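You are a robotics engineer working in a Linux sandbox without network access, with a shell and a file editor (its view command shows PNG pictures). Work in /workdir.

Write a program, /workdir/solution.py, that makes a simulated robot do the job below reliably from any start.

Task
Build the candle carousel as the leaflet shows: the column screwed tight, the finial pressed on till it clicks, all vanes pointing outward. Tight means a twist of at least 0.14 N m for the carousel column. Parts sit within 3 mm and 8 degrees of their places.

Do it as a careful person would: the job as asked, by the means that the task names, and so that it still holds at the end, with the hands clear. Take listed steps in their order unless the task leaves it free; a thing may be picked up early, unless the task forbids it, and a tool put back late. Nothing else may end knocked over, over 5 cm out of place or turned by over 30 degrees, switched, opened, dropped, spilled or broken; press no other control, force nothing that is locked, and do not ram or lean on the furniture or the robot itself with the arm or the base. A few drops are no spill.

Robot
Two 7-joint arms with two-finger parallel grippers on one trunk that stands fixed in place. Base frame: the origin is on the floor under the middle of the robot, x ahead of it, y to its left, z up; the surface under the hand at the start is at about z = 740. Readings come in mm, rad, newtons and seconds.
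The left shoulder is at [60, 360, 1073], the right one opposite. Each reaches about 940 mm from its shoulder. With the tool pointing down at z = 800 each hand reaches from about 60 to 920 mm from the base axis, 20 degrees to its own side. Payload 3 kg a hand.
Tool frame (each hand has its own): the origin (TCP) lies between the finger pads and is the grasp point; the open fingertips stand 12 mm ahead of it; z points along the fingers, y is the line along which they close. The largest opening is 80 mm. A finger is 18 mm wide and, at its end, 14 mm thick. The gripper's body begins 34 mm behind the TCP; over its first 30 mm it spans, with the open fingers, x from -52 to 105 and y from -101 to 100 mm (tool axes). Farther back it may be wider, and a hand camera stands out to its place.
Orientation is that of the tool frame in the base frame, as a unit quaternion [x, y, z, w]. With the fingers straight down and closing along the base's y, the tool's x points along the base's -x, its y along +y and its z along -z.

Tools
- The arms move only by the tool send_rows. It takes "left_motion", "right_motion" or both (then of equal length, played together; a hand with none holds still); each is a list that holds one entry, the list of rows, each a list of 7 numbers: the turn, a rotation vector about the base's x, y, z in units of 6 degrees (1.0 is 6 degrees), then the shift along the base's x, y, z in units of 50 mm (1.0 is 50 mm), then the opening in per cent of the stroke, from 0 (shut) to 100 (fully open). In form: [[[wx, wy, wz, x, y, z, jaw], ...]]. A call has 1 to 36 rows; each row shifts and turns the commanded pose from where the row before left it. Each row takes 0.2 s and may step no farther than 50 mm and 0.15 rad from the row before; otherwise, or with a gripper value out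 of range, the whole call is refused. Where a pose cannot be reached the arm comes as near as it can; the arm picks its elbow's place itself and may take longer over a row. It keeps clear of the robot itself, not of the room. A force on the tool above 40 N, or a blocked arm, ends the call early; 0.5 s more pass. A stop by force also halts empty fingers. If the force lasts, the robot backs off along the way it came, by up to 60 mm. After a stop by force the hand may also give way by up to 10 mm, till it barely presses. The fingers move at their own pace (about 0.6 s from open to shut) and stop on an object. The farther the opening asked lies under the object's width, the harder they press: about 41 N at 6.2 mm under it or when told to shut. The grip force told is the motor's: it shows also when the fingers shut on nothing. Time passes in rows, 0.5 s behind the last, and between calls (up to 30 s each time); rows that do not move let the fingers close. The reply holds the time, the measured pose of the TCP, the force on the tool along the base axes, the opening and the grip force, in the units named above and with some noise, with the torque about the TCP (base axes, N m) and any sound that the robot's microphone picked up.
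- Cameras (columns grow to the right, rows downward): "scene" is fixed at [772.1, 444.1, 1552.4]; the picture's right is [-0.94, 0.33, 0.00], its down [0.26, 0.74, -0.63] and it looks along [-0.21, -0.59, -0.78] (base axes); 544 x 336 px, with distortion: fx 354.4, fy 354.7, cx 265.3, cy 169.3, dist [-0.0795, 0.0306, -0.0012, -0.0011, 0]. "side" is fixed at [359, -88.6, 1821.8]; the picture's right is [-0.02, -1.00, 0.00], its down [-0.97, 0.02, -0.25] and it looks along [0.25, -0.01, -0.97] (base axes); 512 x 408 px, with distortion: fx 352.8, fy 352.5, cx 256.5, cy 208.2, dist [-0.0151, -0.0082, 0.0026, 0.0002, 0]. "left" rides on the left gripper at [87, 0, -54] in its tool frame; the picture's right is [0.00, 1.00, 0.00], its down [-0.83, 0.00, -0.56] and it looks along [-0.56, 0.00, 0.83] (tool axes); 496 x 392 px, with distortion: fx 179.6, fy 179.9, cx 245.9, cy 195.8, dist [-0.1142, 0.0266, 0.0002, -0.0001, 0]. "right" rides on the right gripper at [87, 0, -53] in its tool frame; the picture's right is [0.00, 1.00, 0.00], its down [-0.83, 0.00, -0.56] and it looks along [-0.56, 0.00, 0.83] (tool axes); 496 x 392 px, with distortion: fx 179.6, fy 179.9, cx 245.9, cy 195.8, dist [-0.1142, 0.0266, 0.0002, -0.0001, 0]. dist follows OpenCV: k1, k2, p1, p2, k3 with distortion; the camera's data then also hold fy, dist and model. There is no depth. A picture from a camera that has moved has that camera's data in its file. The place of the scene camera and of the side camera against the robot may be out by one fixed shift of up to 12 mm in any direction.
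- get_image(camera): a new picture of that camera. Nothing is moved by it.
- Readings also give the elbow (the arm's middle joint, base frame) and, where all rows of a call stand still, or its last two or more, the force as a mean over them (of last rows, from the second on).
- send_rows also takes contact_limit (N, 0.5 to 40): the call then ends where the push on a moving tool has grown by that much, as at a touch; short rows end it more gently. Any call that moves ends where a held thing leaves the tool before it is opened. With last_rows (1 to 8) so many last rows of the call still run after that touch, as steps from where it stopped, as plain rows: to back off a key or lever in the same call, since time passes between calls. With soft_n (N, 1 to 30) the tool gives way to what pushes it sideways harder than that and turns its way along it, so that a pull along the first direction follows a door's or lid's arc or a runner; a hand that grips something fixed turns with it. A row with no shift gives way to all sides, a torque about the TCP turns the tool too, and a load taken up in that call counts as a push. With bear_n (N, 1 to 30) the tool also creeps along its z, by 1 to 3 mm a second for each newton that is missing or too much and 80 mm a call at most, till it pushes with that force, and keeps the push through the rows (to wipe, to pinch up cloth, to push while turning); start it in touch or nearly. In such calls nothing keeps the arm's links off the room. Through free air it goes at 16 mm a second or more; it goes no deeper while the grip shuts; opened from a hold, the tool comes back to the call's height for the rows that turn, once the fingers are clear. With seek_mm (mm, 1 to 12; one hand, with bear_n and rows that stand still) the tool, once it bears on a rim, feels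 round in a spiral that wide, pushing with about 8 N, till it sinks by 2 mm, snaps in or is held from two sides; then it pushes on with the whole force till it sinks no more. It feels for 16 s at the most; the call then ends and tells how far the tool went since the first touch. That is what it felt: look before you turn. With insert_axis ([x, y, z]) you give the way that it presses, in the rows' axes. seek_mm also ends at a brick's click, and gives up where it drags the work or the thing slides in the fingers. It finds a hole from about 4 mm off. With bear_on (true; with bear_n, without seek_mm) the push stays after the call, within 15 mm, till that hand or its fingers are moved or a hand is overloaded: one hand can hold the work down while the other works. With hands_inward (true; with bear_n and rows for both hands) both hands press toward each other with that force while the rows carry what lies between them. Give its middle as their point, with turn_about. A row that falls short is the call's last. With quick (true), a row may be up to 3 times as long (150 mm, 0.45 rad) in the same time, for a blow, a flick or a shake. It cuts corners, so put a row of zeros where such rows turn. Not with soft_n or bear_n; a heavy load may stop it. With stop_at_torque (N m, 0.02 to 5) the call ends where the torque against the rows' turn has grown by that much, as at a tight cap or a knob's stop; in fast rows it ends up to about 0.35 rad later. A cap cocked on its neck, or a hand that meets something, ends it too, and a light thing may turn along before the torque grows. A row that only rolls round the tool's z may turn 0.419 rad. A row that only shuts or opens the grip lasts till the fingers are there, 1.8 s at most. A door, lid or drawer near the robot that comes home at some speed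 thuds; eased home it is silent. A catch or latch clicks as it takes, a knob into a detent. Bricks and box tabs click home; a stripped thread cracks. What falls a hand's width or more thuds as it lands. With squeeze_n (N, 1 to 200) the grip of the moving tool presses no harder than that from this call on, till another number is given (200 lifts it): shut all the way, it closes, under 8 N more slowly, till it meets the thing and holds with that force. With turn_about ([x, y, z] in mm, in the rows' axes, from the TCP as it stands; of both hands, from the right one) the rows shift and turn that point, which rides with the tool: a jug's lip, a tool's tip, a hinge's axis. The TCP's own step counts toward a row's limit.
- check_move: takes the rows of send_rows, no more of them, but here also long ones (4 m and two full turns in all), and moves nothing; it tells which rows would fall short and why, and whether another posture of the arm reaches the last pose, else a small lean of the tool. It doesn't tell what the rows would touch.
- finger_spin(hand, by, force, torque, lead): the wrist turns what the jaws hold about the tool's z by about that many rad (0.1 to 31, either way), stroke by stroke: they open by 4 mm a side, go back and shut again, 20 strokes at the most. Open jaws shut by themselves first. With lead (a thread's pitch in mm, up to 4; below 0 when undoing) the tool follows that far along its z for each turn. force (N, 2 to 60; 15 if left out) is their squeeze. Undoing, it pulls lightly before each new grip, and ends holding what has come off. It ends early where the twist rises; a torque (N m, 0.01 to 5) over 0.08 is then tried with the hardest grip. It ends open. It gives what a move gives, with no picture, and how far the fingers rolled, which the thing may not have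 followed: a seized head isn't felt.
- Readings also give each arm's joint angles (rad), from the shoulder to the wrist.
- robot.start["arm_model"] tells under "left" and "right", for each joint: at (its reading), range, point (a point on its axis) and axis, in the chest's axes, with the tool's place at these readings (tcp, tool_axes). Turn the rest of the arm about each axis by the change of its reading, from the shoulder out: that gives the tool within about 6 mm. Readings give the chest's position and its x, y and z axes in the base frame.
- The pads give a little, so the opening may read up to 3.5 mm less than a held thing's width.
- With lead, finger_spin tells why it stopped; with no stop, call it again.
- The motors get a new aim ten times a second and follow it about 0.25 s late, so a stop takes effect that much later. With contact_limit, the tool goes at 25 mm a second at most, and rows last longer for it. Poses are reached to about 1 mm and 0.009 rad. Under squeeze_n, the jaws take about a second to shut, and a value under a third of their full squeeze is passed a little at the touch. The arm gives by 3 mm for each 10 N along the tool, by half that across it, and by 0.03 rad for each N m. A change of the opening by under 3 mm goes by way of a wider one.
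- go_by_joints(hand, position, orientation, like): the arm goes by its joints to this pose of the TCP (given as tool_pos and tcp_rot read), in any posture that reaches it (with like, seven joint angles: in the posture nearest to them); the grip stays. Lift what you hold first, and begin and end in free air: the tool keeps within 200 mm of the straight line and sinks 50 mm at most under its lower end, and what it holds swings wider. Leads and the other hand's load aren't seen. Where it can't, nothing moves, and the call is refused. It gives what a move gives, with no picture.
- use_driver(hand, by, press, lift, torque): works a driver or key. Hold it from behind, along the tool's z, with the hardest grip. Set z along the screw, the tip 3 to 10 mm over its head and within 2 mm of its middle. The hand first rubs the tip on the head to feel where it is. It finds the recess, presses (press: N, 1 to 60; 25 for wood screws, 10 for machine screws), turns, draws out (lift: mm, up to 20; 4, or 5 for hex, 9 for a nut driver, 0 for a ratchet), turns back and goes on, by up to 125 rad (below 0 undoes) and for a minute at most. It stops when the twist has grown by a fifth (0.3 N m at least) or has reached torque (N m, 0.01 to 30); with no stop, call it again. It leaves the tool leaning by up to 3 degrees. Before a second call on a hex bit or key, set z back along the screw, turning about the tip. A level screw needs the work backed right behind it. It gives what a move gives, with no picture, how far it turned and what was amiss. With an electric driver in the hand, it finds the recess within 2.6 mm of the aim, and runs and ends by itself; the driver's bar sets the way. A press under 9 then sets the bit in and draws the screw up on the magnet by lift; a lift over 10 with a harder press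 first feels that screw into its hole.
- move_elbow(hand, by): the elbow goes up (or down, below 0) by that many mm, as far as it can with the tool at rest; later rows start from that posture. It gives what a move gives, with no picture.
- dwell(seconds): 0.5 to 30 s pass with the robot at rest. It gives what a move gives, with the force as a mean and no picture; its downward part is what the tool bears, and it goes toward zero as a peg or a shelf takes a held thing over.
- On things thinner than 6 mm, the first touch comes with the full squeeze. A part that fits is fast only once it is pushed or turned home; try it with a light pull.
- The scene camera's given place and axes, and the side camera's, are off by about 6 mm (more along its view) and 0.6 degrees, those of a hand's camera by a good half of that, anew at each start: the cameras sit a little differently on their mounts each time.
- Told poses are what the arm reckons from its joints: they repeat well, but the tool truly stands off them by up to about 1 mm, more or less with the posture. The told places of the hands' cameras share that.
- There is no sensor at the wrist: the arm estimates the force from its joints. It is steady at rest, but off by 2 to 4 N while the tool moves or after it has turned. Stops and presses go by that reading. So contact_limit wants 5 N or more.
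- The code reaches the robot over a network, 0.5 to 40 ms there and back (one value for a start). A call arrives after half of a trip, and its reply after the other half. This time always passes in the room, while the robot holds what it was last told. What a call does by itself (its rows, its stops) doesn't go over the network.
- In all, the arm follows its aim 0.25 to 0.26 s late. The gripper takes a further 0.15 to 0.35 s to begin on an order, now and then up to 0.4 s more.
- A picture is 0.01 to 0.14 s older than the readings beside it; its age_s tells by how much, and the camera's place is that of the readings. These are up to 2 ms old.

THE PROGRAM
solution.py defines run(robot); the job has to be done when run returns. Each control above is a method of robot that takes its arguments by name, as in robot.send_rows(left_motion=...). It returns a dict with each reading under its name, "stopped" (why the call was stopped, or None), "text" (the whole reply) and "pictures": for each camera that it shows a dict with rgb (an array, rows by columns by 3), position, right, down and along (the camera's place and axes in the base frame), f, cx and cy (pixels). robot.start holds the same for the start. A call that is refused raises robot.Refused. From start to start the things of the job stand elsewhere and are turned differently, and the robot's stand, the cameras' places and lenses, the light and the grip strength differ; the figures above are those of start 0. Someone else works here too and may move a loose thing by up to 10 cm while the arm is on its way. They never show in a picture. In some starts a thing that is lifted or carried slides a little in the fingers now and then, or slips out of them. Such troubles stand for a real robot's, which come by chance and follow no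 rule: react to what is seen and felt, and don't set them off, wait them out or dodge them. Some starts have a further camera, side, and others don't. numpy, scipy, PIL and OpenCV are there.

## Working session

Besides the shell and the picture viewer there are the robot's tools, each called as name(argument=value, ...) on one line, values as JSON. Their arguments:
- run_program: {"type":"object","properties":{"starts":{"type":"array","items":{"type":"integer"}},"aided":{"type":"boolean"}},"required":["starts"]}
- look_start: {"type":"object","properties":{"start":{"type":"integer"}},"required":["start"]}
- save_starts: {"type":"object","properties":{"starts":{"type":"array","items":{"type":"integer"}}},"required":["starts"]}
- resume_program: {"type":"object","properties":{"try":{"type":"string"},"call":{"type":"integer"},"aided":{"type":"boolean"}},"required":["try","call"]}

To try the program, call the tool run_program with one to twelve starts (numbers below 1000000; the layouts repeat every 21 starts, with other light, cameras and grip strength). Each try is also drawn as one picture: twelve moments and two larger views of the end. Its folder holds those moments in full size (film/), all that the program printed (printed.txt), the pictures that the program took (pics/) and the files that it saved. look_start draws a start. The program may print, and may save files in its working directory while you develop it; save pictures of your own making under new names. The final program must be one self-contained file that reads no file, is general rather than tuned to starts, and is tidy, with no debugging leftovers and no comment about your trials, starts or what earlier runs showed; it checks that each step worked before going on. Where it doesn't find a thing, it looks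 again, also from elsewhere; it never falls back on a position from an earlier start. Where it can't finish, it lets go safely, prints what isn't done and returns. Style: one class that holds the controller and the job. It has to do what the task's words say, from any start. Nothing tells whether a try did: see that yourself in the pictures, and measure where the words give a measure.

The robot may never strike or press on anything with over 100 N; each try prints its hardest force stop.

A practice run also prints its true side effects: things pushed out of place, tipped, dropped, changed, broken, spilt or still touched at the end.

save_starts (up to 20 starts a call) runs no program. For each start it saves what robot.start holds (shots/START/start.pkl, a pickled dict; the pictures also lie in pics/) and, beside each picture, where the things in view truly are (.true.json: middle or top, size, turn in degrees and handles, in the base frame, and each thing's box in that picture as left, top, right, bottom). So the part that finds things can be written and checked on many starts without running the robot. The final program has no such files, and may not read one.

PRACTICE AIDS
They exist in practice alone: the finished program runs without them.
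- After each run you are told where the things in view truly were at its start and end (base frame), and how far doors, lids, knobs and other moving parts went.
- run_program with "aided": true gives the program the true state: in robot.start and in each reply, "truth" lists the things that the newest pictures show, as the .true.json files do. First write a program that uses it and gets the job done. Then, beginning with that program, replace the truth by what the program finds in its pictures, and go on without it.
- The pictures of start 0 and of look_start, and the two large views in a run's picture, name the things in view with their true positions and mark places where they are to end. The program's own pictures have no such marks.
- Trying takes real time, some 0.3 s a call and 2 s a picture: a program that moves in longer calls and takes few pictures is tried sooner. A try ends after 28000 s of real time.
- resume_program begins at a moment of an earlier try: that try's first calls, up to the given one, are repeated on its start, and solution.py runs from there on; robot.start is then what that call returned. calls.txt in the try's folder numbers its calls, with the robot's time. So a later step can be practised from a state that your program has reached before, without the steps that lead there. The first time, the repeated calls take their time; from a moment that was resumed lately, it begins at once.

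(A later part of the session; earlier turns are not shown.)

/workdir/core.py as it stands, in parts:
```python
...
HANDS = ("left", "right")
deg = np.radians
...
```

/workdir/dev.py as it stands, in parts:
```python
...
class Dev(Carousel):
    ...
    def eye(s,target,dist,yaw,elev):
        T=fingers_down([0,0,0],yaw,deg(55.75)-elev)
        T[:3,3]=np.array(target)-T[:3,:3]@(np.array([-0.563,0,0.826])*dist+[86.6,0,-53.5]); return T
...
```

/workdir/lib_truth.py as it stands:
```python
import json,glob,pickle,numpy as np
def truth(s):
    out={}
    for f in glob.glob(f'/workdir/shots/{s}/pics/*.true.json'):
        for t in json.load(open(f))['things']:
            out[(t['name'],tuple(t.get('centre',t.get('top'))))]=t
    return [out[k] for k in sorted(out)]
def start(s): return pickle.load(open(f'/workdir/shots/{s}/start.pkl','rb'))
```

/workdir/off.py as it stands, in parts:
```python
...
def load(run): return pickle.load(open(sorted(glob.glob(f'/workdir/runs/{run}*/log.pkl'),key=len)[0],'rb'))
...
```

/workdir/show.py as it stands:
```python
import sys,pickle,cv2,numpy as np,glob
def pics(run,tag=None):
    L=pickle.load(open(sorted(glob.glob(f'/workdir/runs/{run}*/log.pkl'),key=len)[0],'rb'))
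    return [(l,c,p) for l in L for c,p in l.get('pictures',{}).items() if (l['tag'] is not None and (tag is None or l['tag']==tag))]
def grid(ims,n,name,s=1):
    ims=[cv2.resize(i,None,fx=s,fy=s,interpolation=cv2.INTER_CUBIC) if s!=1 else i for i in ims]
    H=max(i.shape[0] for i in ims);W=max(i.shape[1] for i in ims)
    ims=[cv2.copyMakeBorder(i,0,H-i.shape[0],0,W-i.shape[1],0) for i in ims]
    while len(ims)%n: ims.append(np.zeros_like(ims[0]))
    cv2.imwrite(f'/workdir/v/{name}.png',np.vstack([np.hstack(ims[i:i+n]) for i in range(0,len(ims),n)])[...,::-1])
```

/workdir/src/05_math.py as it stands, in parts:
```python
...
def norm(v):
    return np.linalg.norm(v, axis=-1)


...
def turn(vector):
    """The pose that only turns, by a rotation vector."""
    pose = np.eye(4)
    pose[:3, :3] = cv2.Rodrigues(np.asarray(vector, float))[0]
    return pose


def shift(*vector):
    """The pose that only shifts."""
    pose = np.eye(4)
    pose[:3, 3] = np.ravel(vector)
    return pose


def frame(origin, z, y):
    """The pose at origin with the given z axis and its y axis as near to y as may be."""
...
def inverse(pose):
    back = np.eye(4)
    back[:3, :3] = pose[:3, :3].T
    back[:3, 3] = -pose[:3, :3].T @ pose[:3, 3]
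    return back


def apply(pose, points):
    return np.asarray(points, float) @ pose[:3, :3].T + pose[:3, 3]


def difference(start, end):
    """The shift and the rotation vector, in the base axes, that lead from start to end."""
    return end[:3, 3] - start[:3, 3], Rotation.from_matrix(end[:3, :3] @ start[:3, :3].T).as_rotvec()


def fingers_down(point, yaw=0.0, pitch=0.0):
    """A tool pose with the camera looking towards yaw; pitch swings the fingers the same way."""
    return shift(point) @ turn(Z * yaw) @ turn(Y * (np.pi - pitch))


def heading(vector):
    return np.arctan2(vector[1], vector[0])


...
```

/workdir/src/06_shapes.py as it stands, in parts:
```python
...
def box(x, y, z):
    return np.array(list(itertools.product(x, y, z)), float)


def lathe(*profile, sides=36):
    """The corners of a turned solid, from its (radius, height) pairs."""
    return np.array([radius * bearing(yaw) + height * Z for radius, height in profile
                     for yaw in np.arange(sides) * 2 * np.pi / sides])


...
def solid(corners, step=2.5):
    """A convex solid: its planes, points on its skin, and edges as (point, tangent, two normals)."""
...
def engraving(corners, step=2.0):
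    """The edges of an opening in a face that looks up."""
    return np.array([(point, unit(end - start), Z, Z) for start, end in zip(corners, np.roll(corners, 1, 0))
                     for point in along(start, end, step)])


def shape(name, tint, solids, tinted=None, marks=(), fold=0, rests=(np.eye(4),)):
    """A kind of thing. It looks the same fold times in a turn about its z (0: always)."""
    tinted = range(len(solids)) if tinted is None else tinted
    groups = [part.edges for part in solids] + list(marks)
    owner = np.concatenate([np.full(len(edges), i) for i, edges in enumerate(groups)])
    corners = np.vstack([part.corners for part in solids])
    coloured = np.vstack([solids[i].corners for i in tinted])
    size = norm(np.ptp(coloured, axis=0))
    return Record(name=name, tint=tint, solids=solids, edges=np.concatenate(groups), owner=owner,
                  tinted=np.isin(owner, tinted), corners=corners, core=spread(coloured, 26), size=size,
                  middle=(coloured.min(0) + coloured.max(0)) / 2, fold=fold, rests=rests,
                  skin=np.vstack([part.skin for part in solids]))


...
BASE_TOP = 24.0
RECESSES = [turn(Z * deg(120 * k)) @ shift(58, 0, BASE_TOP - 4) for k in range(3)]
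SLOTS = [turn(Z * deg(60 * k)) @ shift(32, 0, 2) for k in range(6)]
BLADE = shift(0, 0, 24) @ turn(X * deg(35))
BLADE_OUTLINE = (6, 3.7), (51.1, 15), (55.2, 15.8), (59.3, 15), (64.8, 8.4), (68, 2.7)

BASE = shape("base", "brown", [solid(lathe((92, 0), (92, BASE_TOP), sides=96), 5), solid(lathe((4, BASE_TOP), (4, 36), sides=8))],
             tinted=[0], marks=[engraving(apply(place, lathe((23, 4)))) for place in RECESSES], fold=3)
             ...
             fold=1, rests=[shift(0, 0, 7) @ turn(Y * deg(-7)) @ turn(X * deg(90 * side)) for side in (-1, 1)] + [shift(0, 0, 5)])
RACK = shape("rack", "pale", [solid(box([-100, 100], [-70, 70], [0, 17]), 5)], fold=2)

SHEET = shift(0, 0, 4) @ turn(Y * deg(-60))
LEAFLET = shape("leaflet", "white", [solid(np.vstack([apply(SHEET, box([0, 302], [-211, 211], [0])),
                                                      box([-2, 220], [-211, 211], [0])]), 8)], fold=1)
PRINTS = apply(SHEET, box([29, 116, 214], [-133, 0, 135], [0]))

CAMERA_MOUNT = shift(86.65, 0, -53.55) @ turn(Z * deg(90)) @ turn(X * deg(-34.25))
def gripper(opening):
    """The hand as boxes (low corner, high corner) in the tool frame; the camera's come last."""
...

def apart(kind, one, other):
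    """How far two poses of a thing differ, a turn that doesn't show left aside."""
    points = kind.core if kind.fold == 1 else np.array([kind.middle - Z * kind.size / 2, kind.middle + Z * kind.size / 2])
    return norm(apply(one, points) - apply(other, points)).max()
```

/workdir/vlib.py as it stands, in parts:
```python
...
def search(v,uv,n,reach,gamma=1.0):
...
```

View /workdir/start0/pics/000_scene.png

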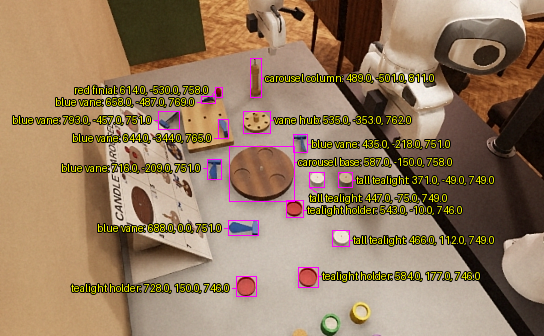

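```bash
cd /workdir && python3 -c "
from lib_truth import *
T=truth(0)
for t in T[:3]: print(t)
for s in range(21):
    T=truth(s)
    f=lambda n:' '.join('(%d,%d)'%tuple(t['centre'][:2]) for t in T if t['name']==n)
    print(s,'B',f('carousel base'),'H',f('tealight holder'),'T',f('tall tealight'),'C',f('carousel column'),'U',f('vane hub'),'F',f('red finial'))
    print('   V',' '.join('(%d,%d,%d y%d t%d)'%(*t['centre'],t['yaw'],t.get('tilt',0)) for t in T if t['name']=='blue vane'))
print(set(t['name'] for t in T))
"; cat e12.py; ls runs
```

```text
{'name': 'blue vane', 'centre': [435.0, -218.0, 751.0], 'size': [75.0, 27.0, 40.0], 'yaw': 75.0, 'tilt': 90, 'foot_top_z': [732.0, 769.0], 'box': [105, 128, 139, 150]}
{'name': 'blue vane', 'centre': [644.0, -344.0, 765.0], 'size': [75.0, 27.0, 40.0], 'yaw': -94.0, 'tilt': 2, 'foot_top_z': [743.0, 787.0], 'box': [94, 211, 120, 225]}
{'name': 'blue vane', 'centre': [658.0, -487.0, 769.0], 'size': [75.0, 27.0, 40.0], 'yaw': 98.0, 'tilt': 90, 'foot_top_z': [734.0, 803.0], 'box': [59, 210, 70, 227]}
0 B (587,-150) H (543,-10) (584,177) (728,150) T (371,-49) (447,-75) (466,112) C (489,-501) U (535,-353) F (614,-530)
   V (435,-218,751 y75 t90) (644,-344,765 y-94 t2) (658,-487,769 y98 t90) (688,0,751 y-19 t90) (716,-209,751 y69 t90) (793,-457,751 y-150 t90)
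1 B (637,-150) H (472,63) (598,0) (687,88) T (552,130) (758,158) (759,16) C (485,-523) U (398,-229) F (597,-581)
   V (536,-304,751 y150 t90) (610,-430,751 y106 t90) (664,-546,751 y113 t90) (771,-257,751 y178 t90) (774,-543,751 y40 t90) (774,-192,751 y39 t90)
2 B (654,-204) H (491,71) (580,-21) (809,-276) T (728,141) (736,-47) (822,-115) C (457,-524) U (540,-434) F (660,-360)
   V (482,-265,751 y-148 t90) (559,-531,751 y-2 t90) (671,-514,751 y80 t90) (816,-382,765 y-90 t2) (832,-617,751 y-69 t90) (900,-456,751 y-12 t90)
3 B (587,-150) H (405,118) (597,212) (698,26) T (393,-193) (627,105) (737,-103) C (387,-370) U (428,-282) F (494,-383)
   V (430,-487,751 y1 t90) (594,-527,751 y35 t90) (600,38,751 y16 t90) (646,-327,765 y-91 t2) (696,-328,765 y-91 t2) (837,-419,751 y90 t90)
4 B (687,-200) H (494,-228) (528,-136) (597,35) T (716,-32) (737,98) (818,-116) C (533,-347) U (627,-365) F (472,-366)
   V (429,-525,751 y146 t90) (536,-666,751 y-179 t90) (804,-635,751 y-102 t90) (814,-499,765 y-88 t2) (828,-336,751 y-32 t90) (928,-472,751 y-22 t90)
5 B (640,-269) H (629,-63) (710,-96) (783,-128) T (442,-227) (607,55) (766,22) C (543,-677) U (520,-88) F (531,-391)
   V (524,-495,751 y57 t90) (569,-609,751 y-170 t90) (644,-504,766 y-38 t90) (662,-643,751 y136 t90) (776,-335,751 y57 t90) (873,-587,751 y-134 t90)
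6 B (574,-138) H (485,17) (582,124) (601,22) T (580,203) (744,212) (749,20) C (623,-542) U (488,-298) F (562,-490)
   V (554,-416,751 y152 t90) (567,-618,751 y179 t90) (716,-523,761 y97 t90) (720,-246,751 y142 t90) (767,-69,751 y-74 t90) (779,-431,758 y160 t43)
7 B (632,-201) H (390,-99) (735,54) (777,-40) T (497,-28) (629,85) (781,-189) C (361,-468) U (571,-428) F (605,-569)
   V (366,-377,751 y130 t90) (442,-254,751 y103 t90) (682,-698,751 y-27 t90) (713,-458,765 y-94 t2) (738,-384,749 y168 t56) (869,-537,751 y39 t90)
8 B (774,-52) H (506,-130) (530,15) (830,92) T (529,191) (636,45) (688,192) C (430,-222) U (619,-285) F (499,-364)
   V (623,-399,751 y-138 t90) (628,-565,751 y-92 t90) (653,-166,751 y-95 t90) (697,-585,751 y66 t90) (813,-475,757 y46 t43) (925,-497,751 y-52 t90)
9 B (587,-150) H (396,-148) (479,-13) (516,151) T (551,-12) (634,-4) (725,16) C (440,-521) U (392,-380) F (716,-177)
   V (394,-242,751 y-176 t90) (530,-407,751 y-50 t90) (539,-532,751 y-171 t90) (604,-286,751 y169 t90) (628,-551,751 y132 t90) (832,-458,751 y-12 t90)
10 B (590,-205) H (462,-69) (558,27) (659,-6) T (383,118) (507,175) (730,-100) C (453,-328) U (395,-199) F (491,-416)
   V (383,-445,751 y147 t90) (410,-548,751 y63 t90) (591,-389,751 y77 t90) (656,-626,751 y-125 t90) (712,-218,751 y96 t90) (833,-525,751 y-1 t90)
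11 B (594,-188) H (372,46) (605,16) (651,99) T (374,-110) (510,-10) (731,-109) C (409,-394) U (521,-408) F (464,-113)
   V (402,-311,751 y-105 t90) (404,-493,751 y-119 t90) (466,-579,751 y-108 t90) (606,-558,761 y41 t90) (747,-329,757 y101 t41) (753,-242,751 y-74 t90)
12 B (652,-123) H (480,-110) (600,20) (864,92) T (740,205) (744,26) (816,-11) C (570,-464) U (623,-298) F (563,-530)
   V (391,-297,751 y-155 t90) (505,-344,751 y136 t90) (661,-540,751 y-49 t90) (772,-341,765 y-90 t2) (815,-135,751 y-130 t90) (920,-494,751 y-126 t90)
13 B (575,-144) H (396,-87) (440,-252) (605,27) T (535,40) (739,-31) (817,176) C (503,-509) U (421,-345) F (513,-354)
   V (580,-558,751 y68 t90) (604,-269,751 y-1 t90) (672,-341,765 y-90 t2) (682,-554,751 y29 t90) (761,-301,751 y92 t90) (820,-474,751 y-29 t90)
14 B (509,-170) H (445,39) (585,93) (795,123) T (521,14) (633,-18) (712,-114) C (413,-373) U (534,-392) F (729,-621)
   V (321,-464,751 y-171 t90) (424,-571,751 y-32 t90) (554,-502,751 y73 t90) (631,-635,751 y-140 t90) (683,-236,751 y-107 t90) (758,-217,751 y-95 t90)
15 B (607,-179) H (365,-89) (591,15) (612,166) T (476,127) (667,-10) (724,81) C (471,-516) U (335,-462) F (812,-466)
   V (398,-301,751 y144 t90) (531,-408,751 y111 t90) (541,-631,751 y99 t90) (600,-529,751 y99 t90) (667,-634,751 y-11 t90) (753,-525,767 y161 t90)
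16 B (648,-134) H (569,202) (693,151) (702,9) T (552,23) (582,93) (785,-16) C (568,-319) U (461,-342) F (691,-603)
   V (369,-442,751 y165 t90) (450,-128,751 y-171 t90) (554,-545,751 y-151 t90) (670,-263,751 y-8 t90) (854,-533,751 y-74 t90) (855,-429,751 y-110 t90)
17 B (583,-195) H (633,-61) (652,137) (730,-165) T (451,38) (610,61) (730,48) C (512,-352) U (403,-328) F (397,-561)
   V (457,-422,751 y-40 t90) (522,-626,751 y-93 t90) (526,-545,751 y168 t90) (655,-519,765 y114 t90) (713,-268,751 y65 t90) (713,-34,751 y-94 t90)
18 B (663,-253) H (400,-23) (597,120) (849,64) T (387,-186) (502,-159) (676,-89) C (576,-503) U (445,-528) F (469,-449)
   V (508,-292,751 y-33 t90) (545,-452,751 y167 t90) (636,-584,751 y109 t90) (753,-600,763 y23 t90) (773,-323,751 y89 t90) (882,-510,751 y-44 t90)
19 B (687,-150) H (493,-67) (514,-141) (798,136) T (688,122) (705,15) (792,18) C (588,-395) U (521,-274) F (604,-298)
   V (491,-390,751 y176 t90) (583,-532,751 y-179 t90) (748,-329,765 y-92 t2) (784,-536,751 y-31 t90) (829,-154,751 y-119 t90) (893,-492,751 y-79 t90)
20 B (634,-243) H (570,-73) (661,-96) (779,-109) T (454,-256) (573,-2) (756,41) C (366,-462) U (590,-403) F (537,-485)
   V (433,-426,751 y127 t90) (546,-608,751 y-171 t90) (663,-587,767 y86 t90) (722,-441,765 y-90 t2) (789,-312,751 y-23 t90) (855,-502,751 y32 t90)
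{'carousel column', 'vane hub', 'carousel base', 'tall tealight', 'tealight holder', 'blue vane', 'red finial'}
def experiment(s):
    def cam(p,elev,yaw=0):
        T=fingers_down([0,0,0],yaw,deg(55.75)-elev); T[:3,3]=np.array(p)-T[:3,:3]@[86.6,0,-53.5]; return T
    s.log.append({**s.now,'tag':'start'})
    for h,y in (('left',150),('left',400),('right',-350),('right',-100),('right',-600)):
        s.go(h,cam([520,y,1130],deg(76))); s.pic(h,'survey')
    s.pic('scene','scene')
    print(s.now['clock'])
002_start1
004_start0
005_start0
006_start0
006_start1
007_start0
008_start0
008_start21
009_start21
010_start21
011_start21
012_start21
013_start21
014_start21
015_start21
016_start0
016_start1
016_start10
016_start2
016_start3
016_start4
016_start5
016_start6
016_start7
016_start8
016_start9
```

```bash
cd /workdir && python3 -c "
from lib_truth import *
from show import grid
ims=[]
for s in range(40):
    st=start(s)
    if 'side' in st['pictures'] and len(ims)<12 and s%21 not in [i for i,_ in ims]: ims.append((s%21,st['pictures']['side']['rgb'][20:300]))
print([i for i,_ in ims])
grid([m for _,m in ims],3,'a',1)
"
```

```text
[0, 1, 2, 3, 4, 5, 6, 7, 8, 9, 10, 11]
```

View /workdir/v/a.png

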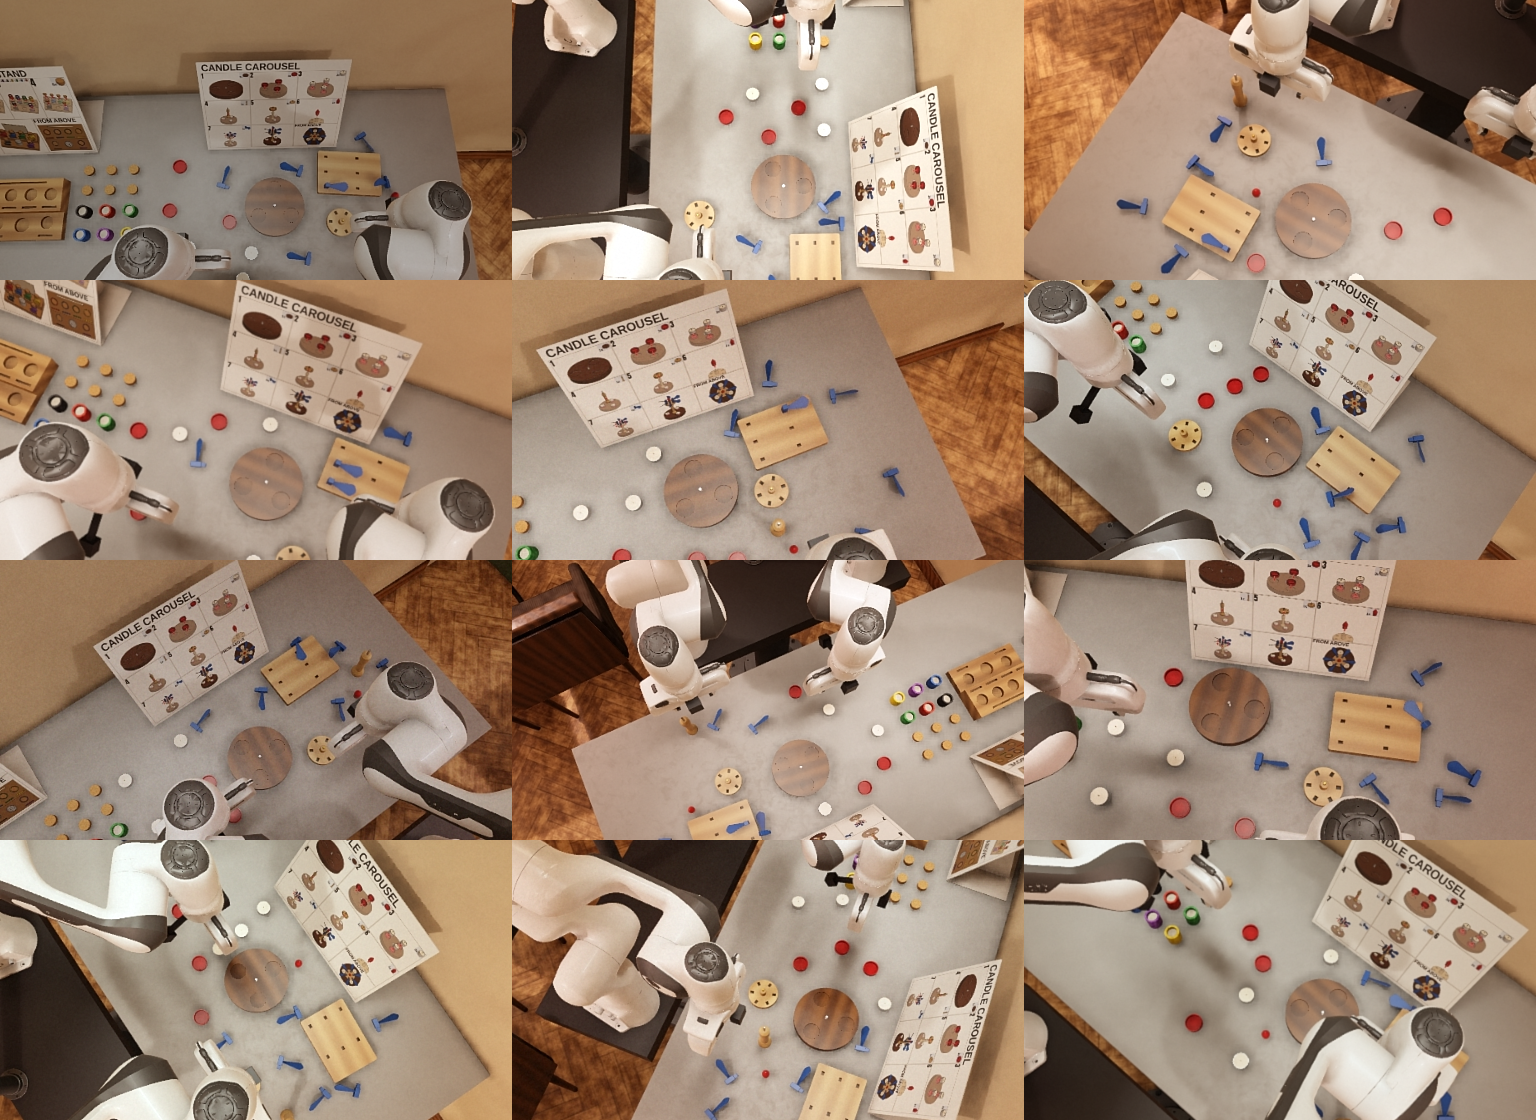

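```bash
cd /workdir
python3 -c "
from off import *
L=load('013')
for l in L:
    if 'heard' in l['text']: print(l.keys()); print(l['text'][-400:]); print({k:v for k,v in l.items() if 'hear' in k or 'sound' in k})
L=load('011')
for l in L[-8:]:
    print(l['control'],{k:v for k,v in l['args'].items() if 'motion' not in k},l['stopped'],l['right_wrist_torque'],l['right_ft_force'],l['right_tool_pos'])
print([ (start(s)['chest position']) for s in range(6)])
"; cat e8.py | head -60; grep -n "rack" m*.py t2.py | head
```

```text
dict_keys(['stopped', 'text', 'clock', 'left_tool_pos', 'left_tcp_rot', 'left_ft_force', 'left_wrist_torque', 'left_opening', 'left_finger_force', 'left_joint angles', 'left_elbow', 'right_tool_pos', 'right_tcp_rot', 'right_ft_force', 'right_wrist_torque', 'right_opening', 'right_finger_force', 'right_joint angles', 'right_elbow', 'chest position', 'chest axes', 'taken', 'truth', 'pictures', 'arm_model', 'left_mean force', 'right_mean force', "right joints allow a turn about the tool's z of", 'heard', 'tag', 'control', 'args', 'wall'])
ce: [-2.83, -2.4, 2.21]
right_wrist_torque: [0.09, 0.16, 0.07]
right_opening: 19.5
right_finger_force: 31.8
right_joint angles: [0.333, 0.232, 0.052, 2.136, -0.014, 0.777, 0.394]
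right_elbow: [203.0, -306.0, 1361.9]
right joints allow a turn about the tool's z of: [1.745, -4.189]
chest position: [-0.2, -0.1, 1073.1]
chest axes: [[1.0, 0.0, 0.0001], [0.0, 1.0, 0.0], [-0.0001, 0.0, 1.0]]
heard: snap
{'heard': 'snap'}
send_rows {'bear_n': 25} None [-0.1, -0.38, 0.34] [-15.9, 1.6, 25.0] [586.1, -148.8, 873.3]
send_rows {'bear_n': 25} None [-0.11, -0.46, 0.27] [-15.8, 0.3, 24.8] [586.1, -148.7, 872.5]
get_image {'camera': 'left'} None [-0.11, -0.46, 0.27] [-15.8, 0.3, 24.8] [586.1, -148.7, 872.5]
send_rows {'bear_n': 25} None [-0.14, -0.38, 0.13] [-15.4, 1.1, 24.3] [586.1, -148.5, 871.7]
send_rows {'bear_n': 25} None [-0.14, -0.39, 0.36] [-15.4, 1.8, 24.4] [585.9, -148.3, 870.9]
send_rows {'bear_n': 25} None [-0.05, -0.5, 0.32] [-15.8, 1.5, 24.8] [585.9, -148.3, 870.9]
send_rows {'bear_n': 25} None [0.04, -0.45, 0.22] [-16.2, 0.3, 26.3] [585.9, -148.1, 870.9]
get_image {'camera': 'left'} None [0.04, -0.45, 0.22] [-16.2, 0.3, 26.3] [585.9, -148.1, 870.9]
[[0.1, -0.2, 1073.1], [-0.1, 0.1, 1072.9], [0.0, 0.2, 1072.8], [0.1, 0.1, 1073.1], [-0.2, -0.2, 1073.1], [0.0, 0.1, 1073.1]]
def experiment(s):
    h='right'; s.jaw[h]=0
    s.free(h,40); s.up(h); B=np.array([586,-147.5,0]); s.go(h,D(B+[0,0,1030]))
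    s.pick(h,[534.5,-353.2,773],36,sq=30); s.rep(h,'hub'); s.above(h,B+[0,0,764+141+33+4]); s.tr('vane hub'); s.push(h,35); s.rep(h,'hub on'); s.tr('vane hub','carousel base')
    s.free(h,36); s.tr('vane hub'); s.call('dwell',seconds=5); s.tr('vane hub')
    s.line('left',shift(0,0,70)@s.aim['left'])
    s.pick(h,[613.6,-530.1,760],40,sq=40); s.rep(h,'finial'); s.above(h,B+[0,0,764+141+44+20]); s.tr('red finial','vane hub'); s.push(h,40); s.rep(h,'finial touch'); s.tr('red finial','vane hub')
```

```bash
cd /workdir && mkdir -p bak && cp -r src bak/src_ctx2 && cat > src/02_const.py <<'E'

TABLE = 740.0
STILL = (np.zeros(3), np.zeros(3))
STRAIGHTEST_ELBOW = 0.6
REACH = 825.0
OTHER = {"left": "right", "right": "left"}
COMPASS = np.float32([np.cos(np.arange(10) * np.pi / 5), np.sin(np.arange(10) * np.pi / 5)])
PLAUSIBLE, SURE = 0.5, 0.7

# How far a fit may move a pose: along x, y, z and about them.
FREE = [10, 10, 10, 0.3, 0.3, 0.3]
RESTING = [10, 10, 0.1, 0.002, 0.002, 0.3]
ROCKING = [10, 10, 0.3, 0.02, 0.02, 0.3]

# Views of the table: hand, the camera's x and y, and the way that it looks.
NEAR_VIEWS = [("left", 450, 130, 0), ("left", 600, 420, -60),
              ("right", 450, -620, 0), ("right", 450, -370, 0), ("right", 450, -120, 0)]
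FAR_VIEWS = [("right", 680, -60, -60), ("right", 700, -560, 45)]
PARKING = {"left": (400, 500, 1080), "right": (400, -580, 1080)}
E
python3 - <<'E'
import re
p='/workdir/src/05_math.py'; s=open(p).read()
s=s.rstrip()+'''


def viewpoint(place, distance, yaw, elevation):
    """The tool pose whose camera looks at a place from that far away."""
    tool = fingers_down(np.zeros(3), yaw, deg(55.75) - elevation)
    return shift(place - apply(tool @ CAMERA_MOUNT, distance * Z)) @ tool


def without(things, *some):
    return [thing for thing in things if all(thing is not one for one in some)]
'''
open(p,'w').write(s)
p='/workdir/src/06_shapes.py'; s=open(p).read()
s=s.replace('''def shape(name, tint, solids, tinted=None, marks=(), fold=0, rests=(np.eye(4),)):''','''def grasps(role, tip, approach, closing, width, play=8, spins=1, sides=(1,), leans=(0,), rolls=(0,), cost=0.0):
    """Ways to hold a thing, as tool poses in its frame, with the fingertips as deep as tip."""
    return [Record(role=role, width=width, opening=width + 2 * play, family=(role, cost, side, lean, roll),
                   cost=cost + abs(lean) / 15 + abs(roll) / 10,
                   pose=turn(Z * spin * 2 * np.pi / spins) @ frame(tip, approach, side * np.array(closing))
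                   @ shift(10 * np.sin(deg(lean)), 0, -9 * abs(np.sin(deg(lean))))
                   @ turn(Y * deg(lean)) @ turn(X * deg(roll)) @ shift(0, 0, -12))
            for spin, side, lean, roll in itertools.product(range(spins), sides, leans, rolls)]


def from_above(depth, width, play=8):
    return grasps("top", depth * Z, -Z, Y, width, play, spins=24, leans=(0, -7, 7, -14, 14, -22, 22, -32, 32))


def from_beside(height, width):
    return grasps("side", (-width / 2 + 2, 0, height), -X, Y, width, spins=24, sides=(1, -1), leans=(0, -20, 20), cost=2)


def vane_grasps():
    """By the post's top, by the blade's tip, and three ways for a vane that lies on its side."""
    found = grasps("top", 26.5 * Z, -Z, Y, 12, play=7, leans=(0, 10, 20, 30, -10, -20, -30), rolls=(0, -15, 15, -30, 30))
    found += grasps("top, turned", 26.5 * Z, -Z, -Y, 12, leans=(0, 15, 30, -15, -30), rolls=(0, -15, 15, -30, 30), cost=1)
    found += grasps("blade", apply(BLADE, 44 * X), -X, BLADE[:3, 2], 2, play=8, sides=(1, -1))
    leans, rolls = (0, -10, 10, -20, 20, -32, 32, -45, 45), (0, -15, 15, -30, 30)
    for rest in VANE_RESTS[:2]:
        down = -rest[2, :3]
        for depth, cost in ((5.5, 0), (3, 1)):
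            for role, middle, closing, width, play, extra in (("ends", 20, Z, 40, 7, 0), ("ends", 20, Z, 40, 3, 1),
                                                              ("neck", 40, X, 14, 5, 2), ("tenon", 3, X, 10, 5, 2)):
                found += grasps(role, middle * Z + depth * down, down, closing, width, play, sides=(1, -1),
                                leans=leans, rolls=rolls, cost=cost + extra)
    return found


def shape(name, tint, solids, tinted=None, marks=(), fold=0, rests=(np.eye(4),), holds=(), squeeze=25):''')
s=s.replace('''fold=fold, rests=rests,
                  skin=''','''fold=fold, rests=rests,
                  grasps=holds, squeeze=squeeze, skin=''')
a=s.index('BASE = shape('); b=s.index('RACK = shape(')
s=s[:a]+'''VANE_RESTS = [shift(0, 0, 7) @ turn(Y * deg(-7)) @ turn(X * deg(90 * side)) for side in (-1, 1)] + [shift(0, 0, 5)]

BASE = shape("base", "brown", [solid(lathe((92, 0), (92, BASE_TOP), sides=96), 5),
                               solid(lathe((4, BASE_TOP), (4, 36), sides=8))],
             tinted=[0], marks=[engraving(apply(place, lathe((23, 4)))) for place in RECESSES], fold=3)
HOLDER = shape("holder", "red", [solid(lathe((22, 0), (22, 13)))], marks=[engraving(lathe((20, 13)))],
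               holds=from_above(5, 44))
TEALIGHT = shape("tealight", "white", [solid(lathe((19, 0), (19, 15))), solid(lathe((18.9, 14.9), (18.9, 15)))],
                 tinted=[1], holds=from_above(8, 38))
COLUMN = shape("column", "pale", [solid(lathe(*profile, sides=20)) for profile in (
    [(18, 0), (19, 7), (16.8, 15), (11, 22)], [(11, 22), (11, 82)],
    [(11, 82), (13.7, 85), (13.7, 113), (7, 119)], [(2.9, 119), (2.9, 141)])], tinted=[0, 1, 2],
               holds=from_above(98, 27) + from_beside(98, 27), squeeze=200)
HUB = shape("hub", "pale", [solid(lathe((42.5, 0), (42.5, 14), sides=60)), solid(lathe((9, 14), (9, 36), sides=20)),
                            solid(lathe((3, 36), (3, 44), sides=10))],
            marks=[engraving(apply(place, box([-5.4, 5.4], [-3.9, 3.9], [12])[[0, 1, 3, 2]])) for place in SLOTS],
            fold=6, holds=from_above(20, 18), squeeze=35)
FINIAL = shape("finial", "red", [solid(lathe((9, 0), (9, 10), sides=20)),
                                 solid(lathe((9, 10), (10.5, 12.6), (9.6, 21), (7, 27.6), (1, 37), sides=20))],
               holds=from_above(7, 21) + from_beside(17, 21), squeeze=200)
VANE = shape("vane", "blue", [solid(box([-5, 5], [-3.5, 3.5], [0, 12]), 2), solid(box([-7, 7], [-6, 6], [12, 40]), 2),
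                              solid(apply(BLADE, np.vstack([box([x], [-y, y], [-1, 1]) for x, y in BLADE_OUTLINE])), 2)],
             fold=1, rests=VANE_RESTS, holds=vane_grasps(), squeeze=30)
'''+s[b:]
s=s.replace('''SHEET = shift''','''FINISHED = shape("carousel", "blue", [solid(lathe((104, 145), (104, 185)), 8), solid(lathe((20, 0), (12, 215)), 5),
                                      solid(lathe((80, 0), (80, 42)), 5)])

SHEET = shift''')
s=s.replace('''PRINTS =''','''WALL = box([190], np.arange(-800, 800, 20), np.arange(0, 500, 20))
PRINTS =''')
s=s.replace('''def apart(''','''def gripper_skin(opening):
    return np.vstack([box(*(np.linspace(low, high, int((high - low) / 9) + 2) for low, high in part.T))
                      for part in gripper(opening)])


def gaps(tool, opening, points, load=None, floor=TABLE):
    """The room left round the fingers and the load, and round the hand's body; the floor counts only when touched."""
    boxes = gripper(opening)
    if load is not None:
        boxes = np.concatenate([boxes, load])
    local = apply(inverse(tool), points[norm(points - apply(tool, -50 * Z)) < 220])
    room = np.maximum(boxes[:, None, 0] - local, local - boxes[:, None, 1]).max(2).min(1, initial=99)
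    room[4:9] -= 3
    height = tool[2, 3] + np.sum(np.min(boxes * tool[2, :3], 1), 1) - floor - 0.7
    height[4:9] -= 4
    room = np.where(height < 0, np.minimum(room, height), room)
    return np.delete(room, np.s_[4:9]).min(), room[4:9].min()


def apart(''')
open(p,'w').write(s)
E
cat > src/10_motion.py <<'E'


class Carousel:
    """The controller of both arms and the job that they do.

    A step that goes wrong raises RuntimeError; the job then frees the hands, looks again and goes on.
    """

    def __init__(self, robot):
        self.robot = robot
        self.now = robot.start
        self.model = robot.start["arm_model"]
        self.aim = {hand: self.pose(hand) for hand in HANDS}
        self.jaw = {hand: 80.0 for hand in HANDS}
        self.camera = {hand: CAMERA_MOUNT for hand in HANDS}
        self.held = {hand: None for hand in HANDS}
        self.random = np.random.default_rng(0)
        self.sounds = ""
        self.things = []
        self.places = []
        self.clutter = np.zeros((0, 3))
        self.base = None

    # ---------------------------------------------------------------- readings

    def pose(self, hand):
        pose = shift(self.now[hand + "_tool_pos"])
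        pose[:3, :3] = Rotation.from_quat(self.now[hand + "_tcp_rot"]).as_matrix()
        return pose

    def joints(self, hand):
        return np.array(self.now[hand + "_joint angles"])

    def opening(self, hand):
        return self.now[hand + "_opening"]

    def twist(self, hand):
        """The torque on the tool about its own axis."""
        return self.now[hand + "_wrist_torque"] @ self.pose(hand)[:3, 2]

    def call(self, control, **arguments):
        try:
            reply = getattr(self.robot, control)(**arguments)
        except self.robot.Refused as refusal:
            raise RuntimeError(f"{control} was refused: {refusal}") from refusal
        self.now = {**self.now, **reply}
        self.sounds += str(reply.get("heard") or "")
        for hand, thing in self.held.items():
            if thing:
                thing.pose = self.pose(hand) @ inverse(thing.hold)
        return reply

    def move(self, control, hand, reached, **arguments):
        """Make a call that moves a hand; returns whether it ended at the touch or twist that was asked for."""
        stopped = self.call(control, **arguments)["stopped"]
        self.aim[hand] = self.pose(hand) if stopped else reached
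        if stopped and "left the tool" in stopped and self.held[hand]:
            raise RuntimeError(f"the {self.lose(hand).kind.name} slipped out")
        if stopped and not ("asked" in stopped):
            raise RuntimeError(f"the {hand} hand was stopped: {stopped}")
        return bool(stopped)

    # -------------------------------------------------------------- kinematics

    def forward(self, hand, joints):
        """The tool pose, and a point on each joint's axis with that axis."""
        model = self.model[hand]
        pose = shift(self.now["chest position"])
        points, axes = np.empty((7, 3)), np.empty((7, 3))
        for i, (point, axis, at) in enumerate(zip(model["point"], model["axis"], model["at"])):
            points[i], axes[i] = apply(pose, point), pose[:3, :3] @ axis
            step = turn(np.multiply(axis, joints[i] - at))
            step[:3, 3] = point - step[:3, :3] @ point
            pose = pose @ step
        tool = shift(model["tcp"])
        tool[:3, :3] = np.transpose(model["tool_axes"])
        return pose @ tool, points, axes

    def shoulder(self, hand):
        return np.add(self.now["chest position"], self.model[hand]["point"][0])

    def solve(self, hand, goal, seed, relax=False):
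        """Joint angles near the seed that reach the goal, or None. With relax they shun their limits."""
        low, high = np.transpose(self.model[hand]["range"]) + [[0.1], [-0.1]]
        low[3] = STRAIGHTEST_ELBOW
        joints = np.clip(seed, low, high)
        for step in range(40):
            pose, points, axes = self.forward(hand, joints)
            move, rotation = difference(pose, goal)
            error = np.r_[move / 400, rotation]
            easing = relax and step < 15
            if norm(error) < 1e-3 and not easing:
                return joints
            jacobian = np.c_[np.cross(axes, pose[:3, 3] - points) / 400, axes].T
            pseudo = jacobian.T @ np.linalg.inv(jacobian @ jacobian.T + 1e-3 * np.eye(6))
            change = pseudo @ error
            if easing:
                push = np.maximum(0, low + 0.4 - joints) - np.maximum(0, joints - high + 0.4)
                wish = push - 0.3 * joints * [0, 0, 1, 0, 0.3, 0, 0]
                change += wish - pseudo @ jacobian @ wish
            joints = np.clip(joints + change * min(1, 0.5 / np.abs(change).max()), low, high)
        return None

    def strain(self, hand, joints):
        """How awkward a posture is, and how far from the present one."""
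        low, high = np.transpose(self.model[hand]["range"])
        low[3] = STRAIGHTEST_ELBOW - 0.25
        cramp = np.maximum(0, 0.5 - np.minimum(joints - low, high - joints))
        return 3 * cramp.sum() + 0.5 * abs(joints[2]) + 0.1 * abs(joints[4]) + 0.1 * np.abs(joints - self.joints(hand)).max()

    def postures(self, hand, goal):
        """Joint angles that reach the goal, the most comfortable first."""
        offset = apply(goal, -200 * Z) - self.shoulder(hand)
        swing = heading(offset) * self.model[hand]["axis"][0][2]
        found = [self.solve(hand, goal, np.array([swing, 0.1, 0, 2.0, 0, 1.1, wrist]), relax=True) for wrist in (-2.4, 0.8)]
        return sorted((joints for joints in found if joints is not None), key=lambda joints: self.strain(hand, joints))

    # ------------------------------------------------------------------ motion

    def rows(self, hand, rows, **options):
        """Play rows of (rotation vector, shift) at the hand's present jaw order."""
        motion = [[*map(float, np.r_[rotation / deg(6), move / 50]), self.jaw[hand] / 0.8] for rotation, move in rows]
        reached = self.aim[hand].copy()
        for rotation, move in rows:
            reached[:3, :3] = turn(rotation)[:3, :3] @ reached[:3, :3]
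            reached[:3, 3] += move
        return self.move("send_rows", hand, reached, **{hand + "_motion": [motion]}, **options)

    def line(self, hand, goal, speed=150, **options):
        """Move in a straight line; returns whether a touch ended the move."""
        move, rotation = difference(self.aim[hand], goal)
        count = int(max(1, np.ceil(norm(move) / (speed * 0.2)), np.ceil(norm(rotation) / 0.1)))
        return any(self.rows(hand, [(rotation / count, move / count)] * min(36, count - first), **options)
                   for first in range(0, count, 36))

    def settle(self, hand, goal, speed=60):
        """Move in a straight line, and then take out what the arm stays off its goal."""
        self.line(hand, goal, speed)
        for _ in range(3):
            move, rotation = difference(self.pose(hand), goal)
            if norm(move[:2]) < 0.4 or norm(move) > 3:
                break
            self.rows(hand, [(0.7 * rotation, 0.7 * move)])
            self.aim[hand] = goal

    def grip(self, hand, opening, **options):
        self.jaw[hand] = float(opening)
        self.rows(hand, [STILL] * 3, **options)

    def swing(self, hand, goal, joints):
        self.move("go_by_joints", hand, goal, position=goal[:3, 3].tolist(), like=joints.tolist(),
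                  orientation=Rotation.from_matrix(goal[:3, :3]).as_quat().tolist(), **{"hand": hand})
E
python3 - <<'E'
p='/workdir/src/10_motion.py'; s=open(p).read()
s=s.replace('def move(self, control, hand, reached, **arguments):','def move(self, control, hand, reached, /, **arguments):').replace('**{"hand": hand})','hand=hand)').replace('not ("asked" in stopped)','"asked" not in stopped')
open(p,'w').write(s)
E
python3 --version; grep -rhn "stopped\|STOP" runs/01[1-5]*/printed.txt | cut -c1-220 | sort | uniq | head -8; cat e7.py | head -40
```

```text
Python 3.13.15
12:stroke 4.7 [ 585.6 -149.3  871.1] yaw -1.333 j7 -1.29 F [-5.3  1.1  2.5] tz -0.01 op 26.9 ['stopped in row 10 (right hand): the torque grew by the amount asked; the commanded pose is now the measured one']
3:hub on tcp [ 585.7 -147.8  914. ] F [-0.5 -0.6 -0.3] tq [0.06, 0.04, 0.0] op 17.0 ["stopped in row 12 (right hand): the force on the tool changed by as much as was asked; the commanded pose now lies on the row's line, 
9:finial touch tcp [ 585.8 -146.9  942.8] F [-0.4 -0.9 -0.6] tq [0.13, 0.01, -0.11] op 19.5 ["stopped in row 12 (right hand): the force on the tool changed by as much as was asked; the commanded pose now lies on the row'
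def experiment(s):
    h='right'; D=fingers_down; s.jaw[h]=0
    def col(): 
        s.pic('left','side'); return [(t['name'][-6:],t['centre'],t['yaw']) for t in s.now['truth'] if t['name'] in('carousel column','carousel base')]
    def roll(a,step,move=np.zeros(3),**k):
        n=int(np.ceil(abs(a)/step)); return s.rows(h,[(s.aim[h][:3,2]*a/n,move/n)]*n+[STILL]*k.pop('rest',0),**k)
    def st(tag,r=None): print(tag,s.pose(h)[:3,3],'yaw %.3f'%heading(s.pose(h)[:3,0]),'j7 %.2f'%s.joints(h)[6],'F',s.force(h),'tz',s.now[h+'_wrist_torque'][2],'op',s.opening(h),[x[:120] for x in s.extra()])
    p=s.pose(h)[:3,3]; p[2]=882
    s.grip(h,40); s.aim[h]=s.pose(h); s.line(h,shift(p-s.aim[h][:3,3])@s.aim[h],50); roll(-3.1-s.joints(h)[6],0.41)
    s.grip(h,0,squeeze_n=200); st('grip')
    for k in range(8):
        a=1.6-s.joints(h)[6]
        r=roll(a,0.25,bear_n=12,stop_at_torque=0.15); st('stroke %.1f'%a); print('   ',col())
        if r: break
        p[2]-=1
        s.grip(h,40); s.aim[h]=s.pose(h); s.line(h,shift(p-s.aim[h][:3,3])@s.aim[h],50); roll(-4.7,0.41); s.grip(h,0)
    s.call('dwell',seconds=1); st('dwell')
    s.grip(h,40); st('open'); s.aim[h]=s.pose(h); s.line(h,shift(p-s.aim[h][:3,3])@s.aim[h],50); roll(-1.2-s.joints(h)[6],0.41); roll(.1,.05,rest=3); st('free'); s.grip(h,0); st('shut')
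    for k in range(12):
        roll(0.04,0.04,bear_n=25,rest=3); st('step')
        if k%4==3: print('   ',col())
```

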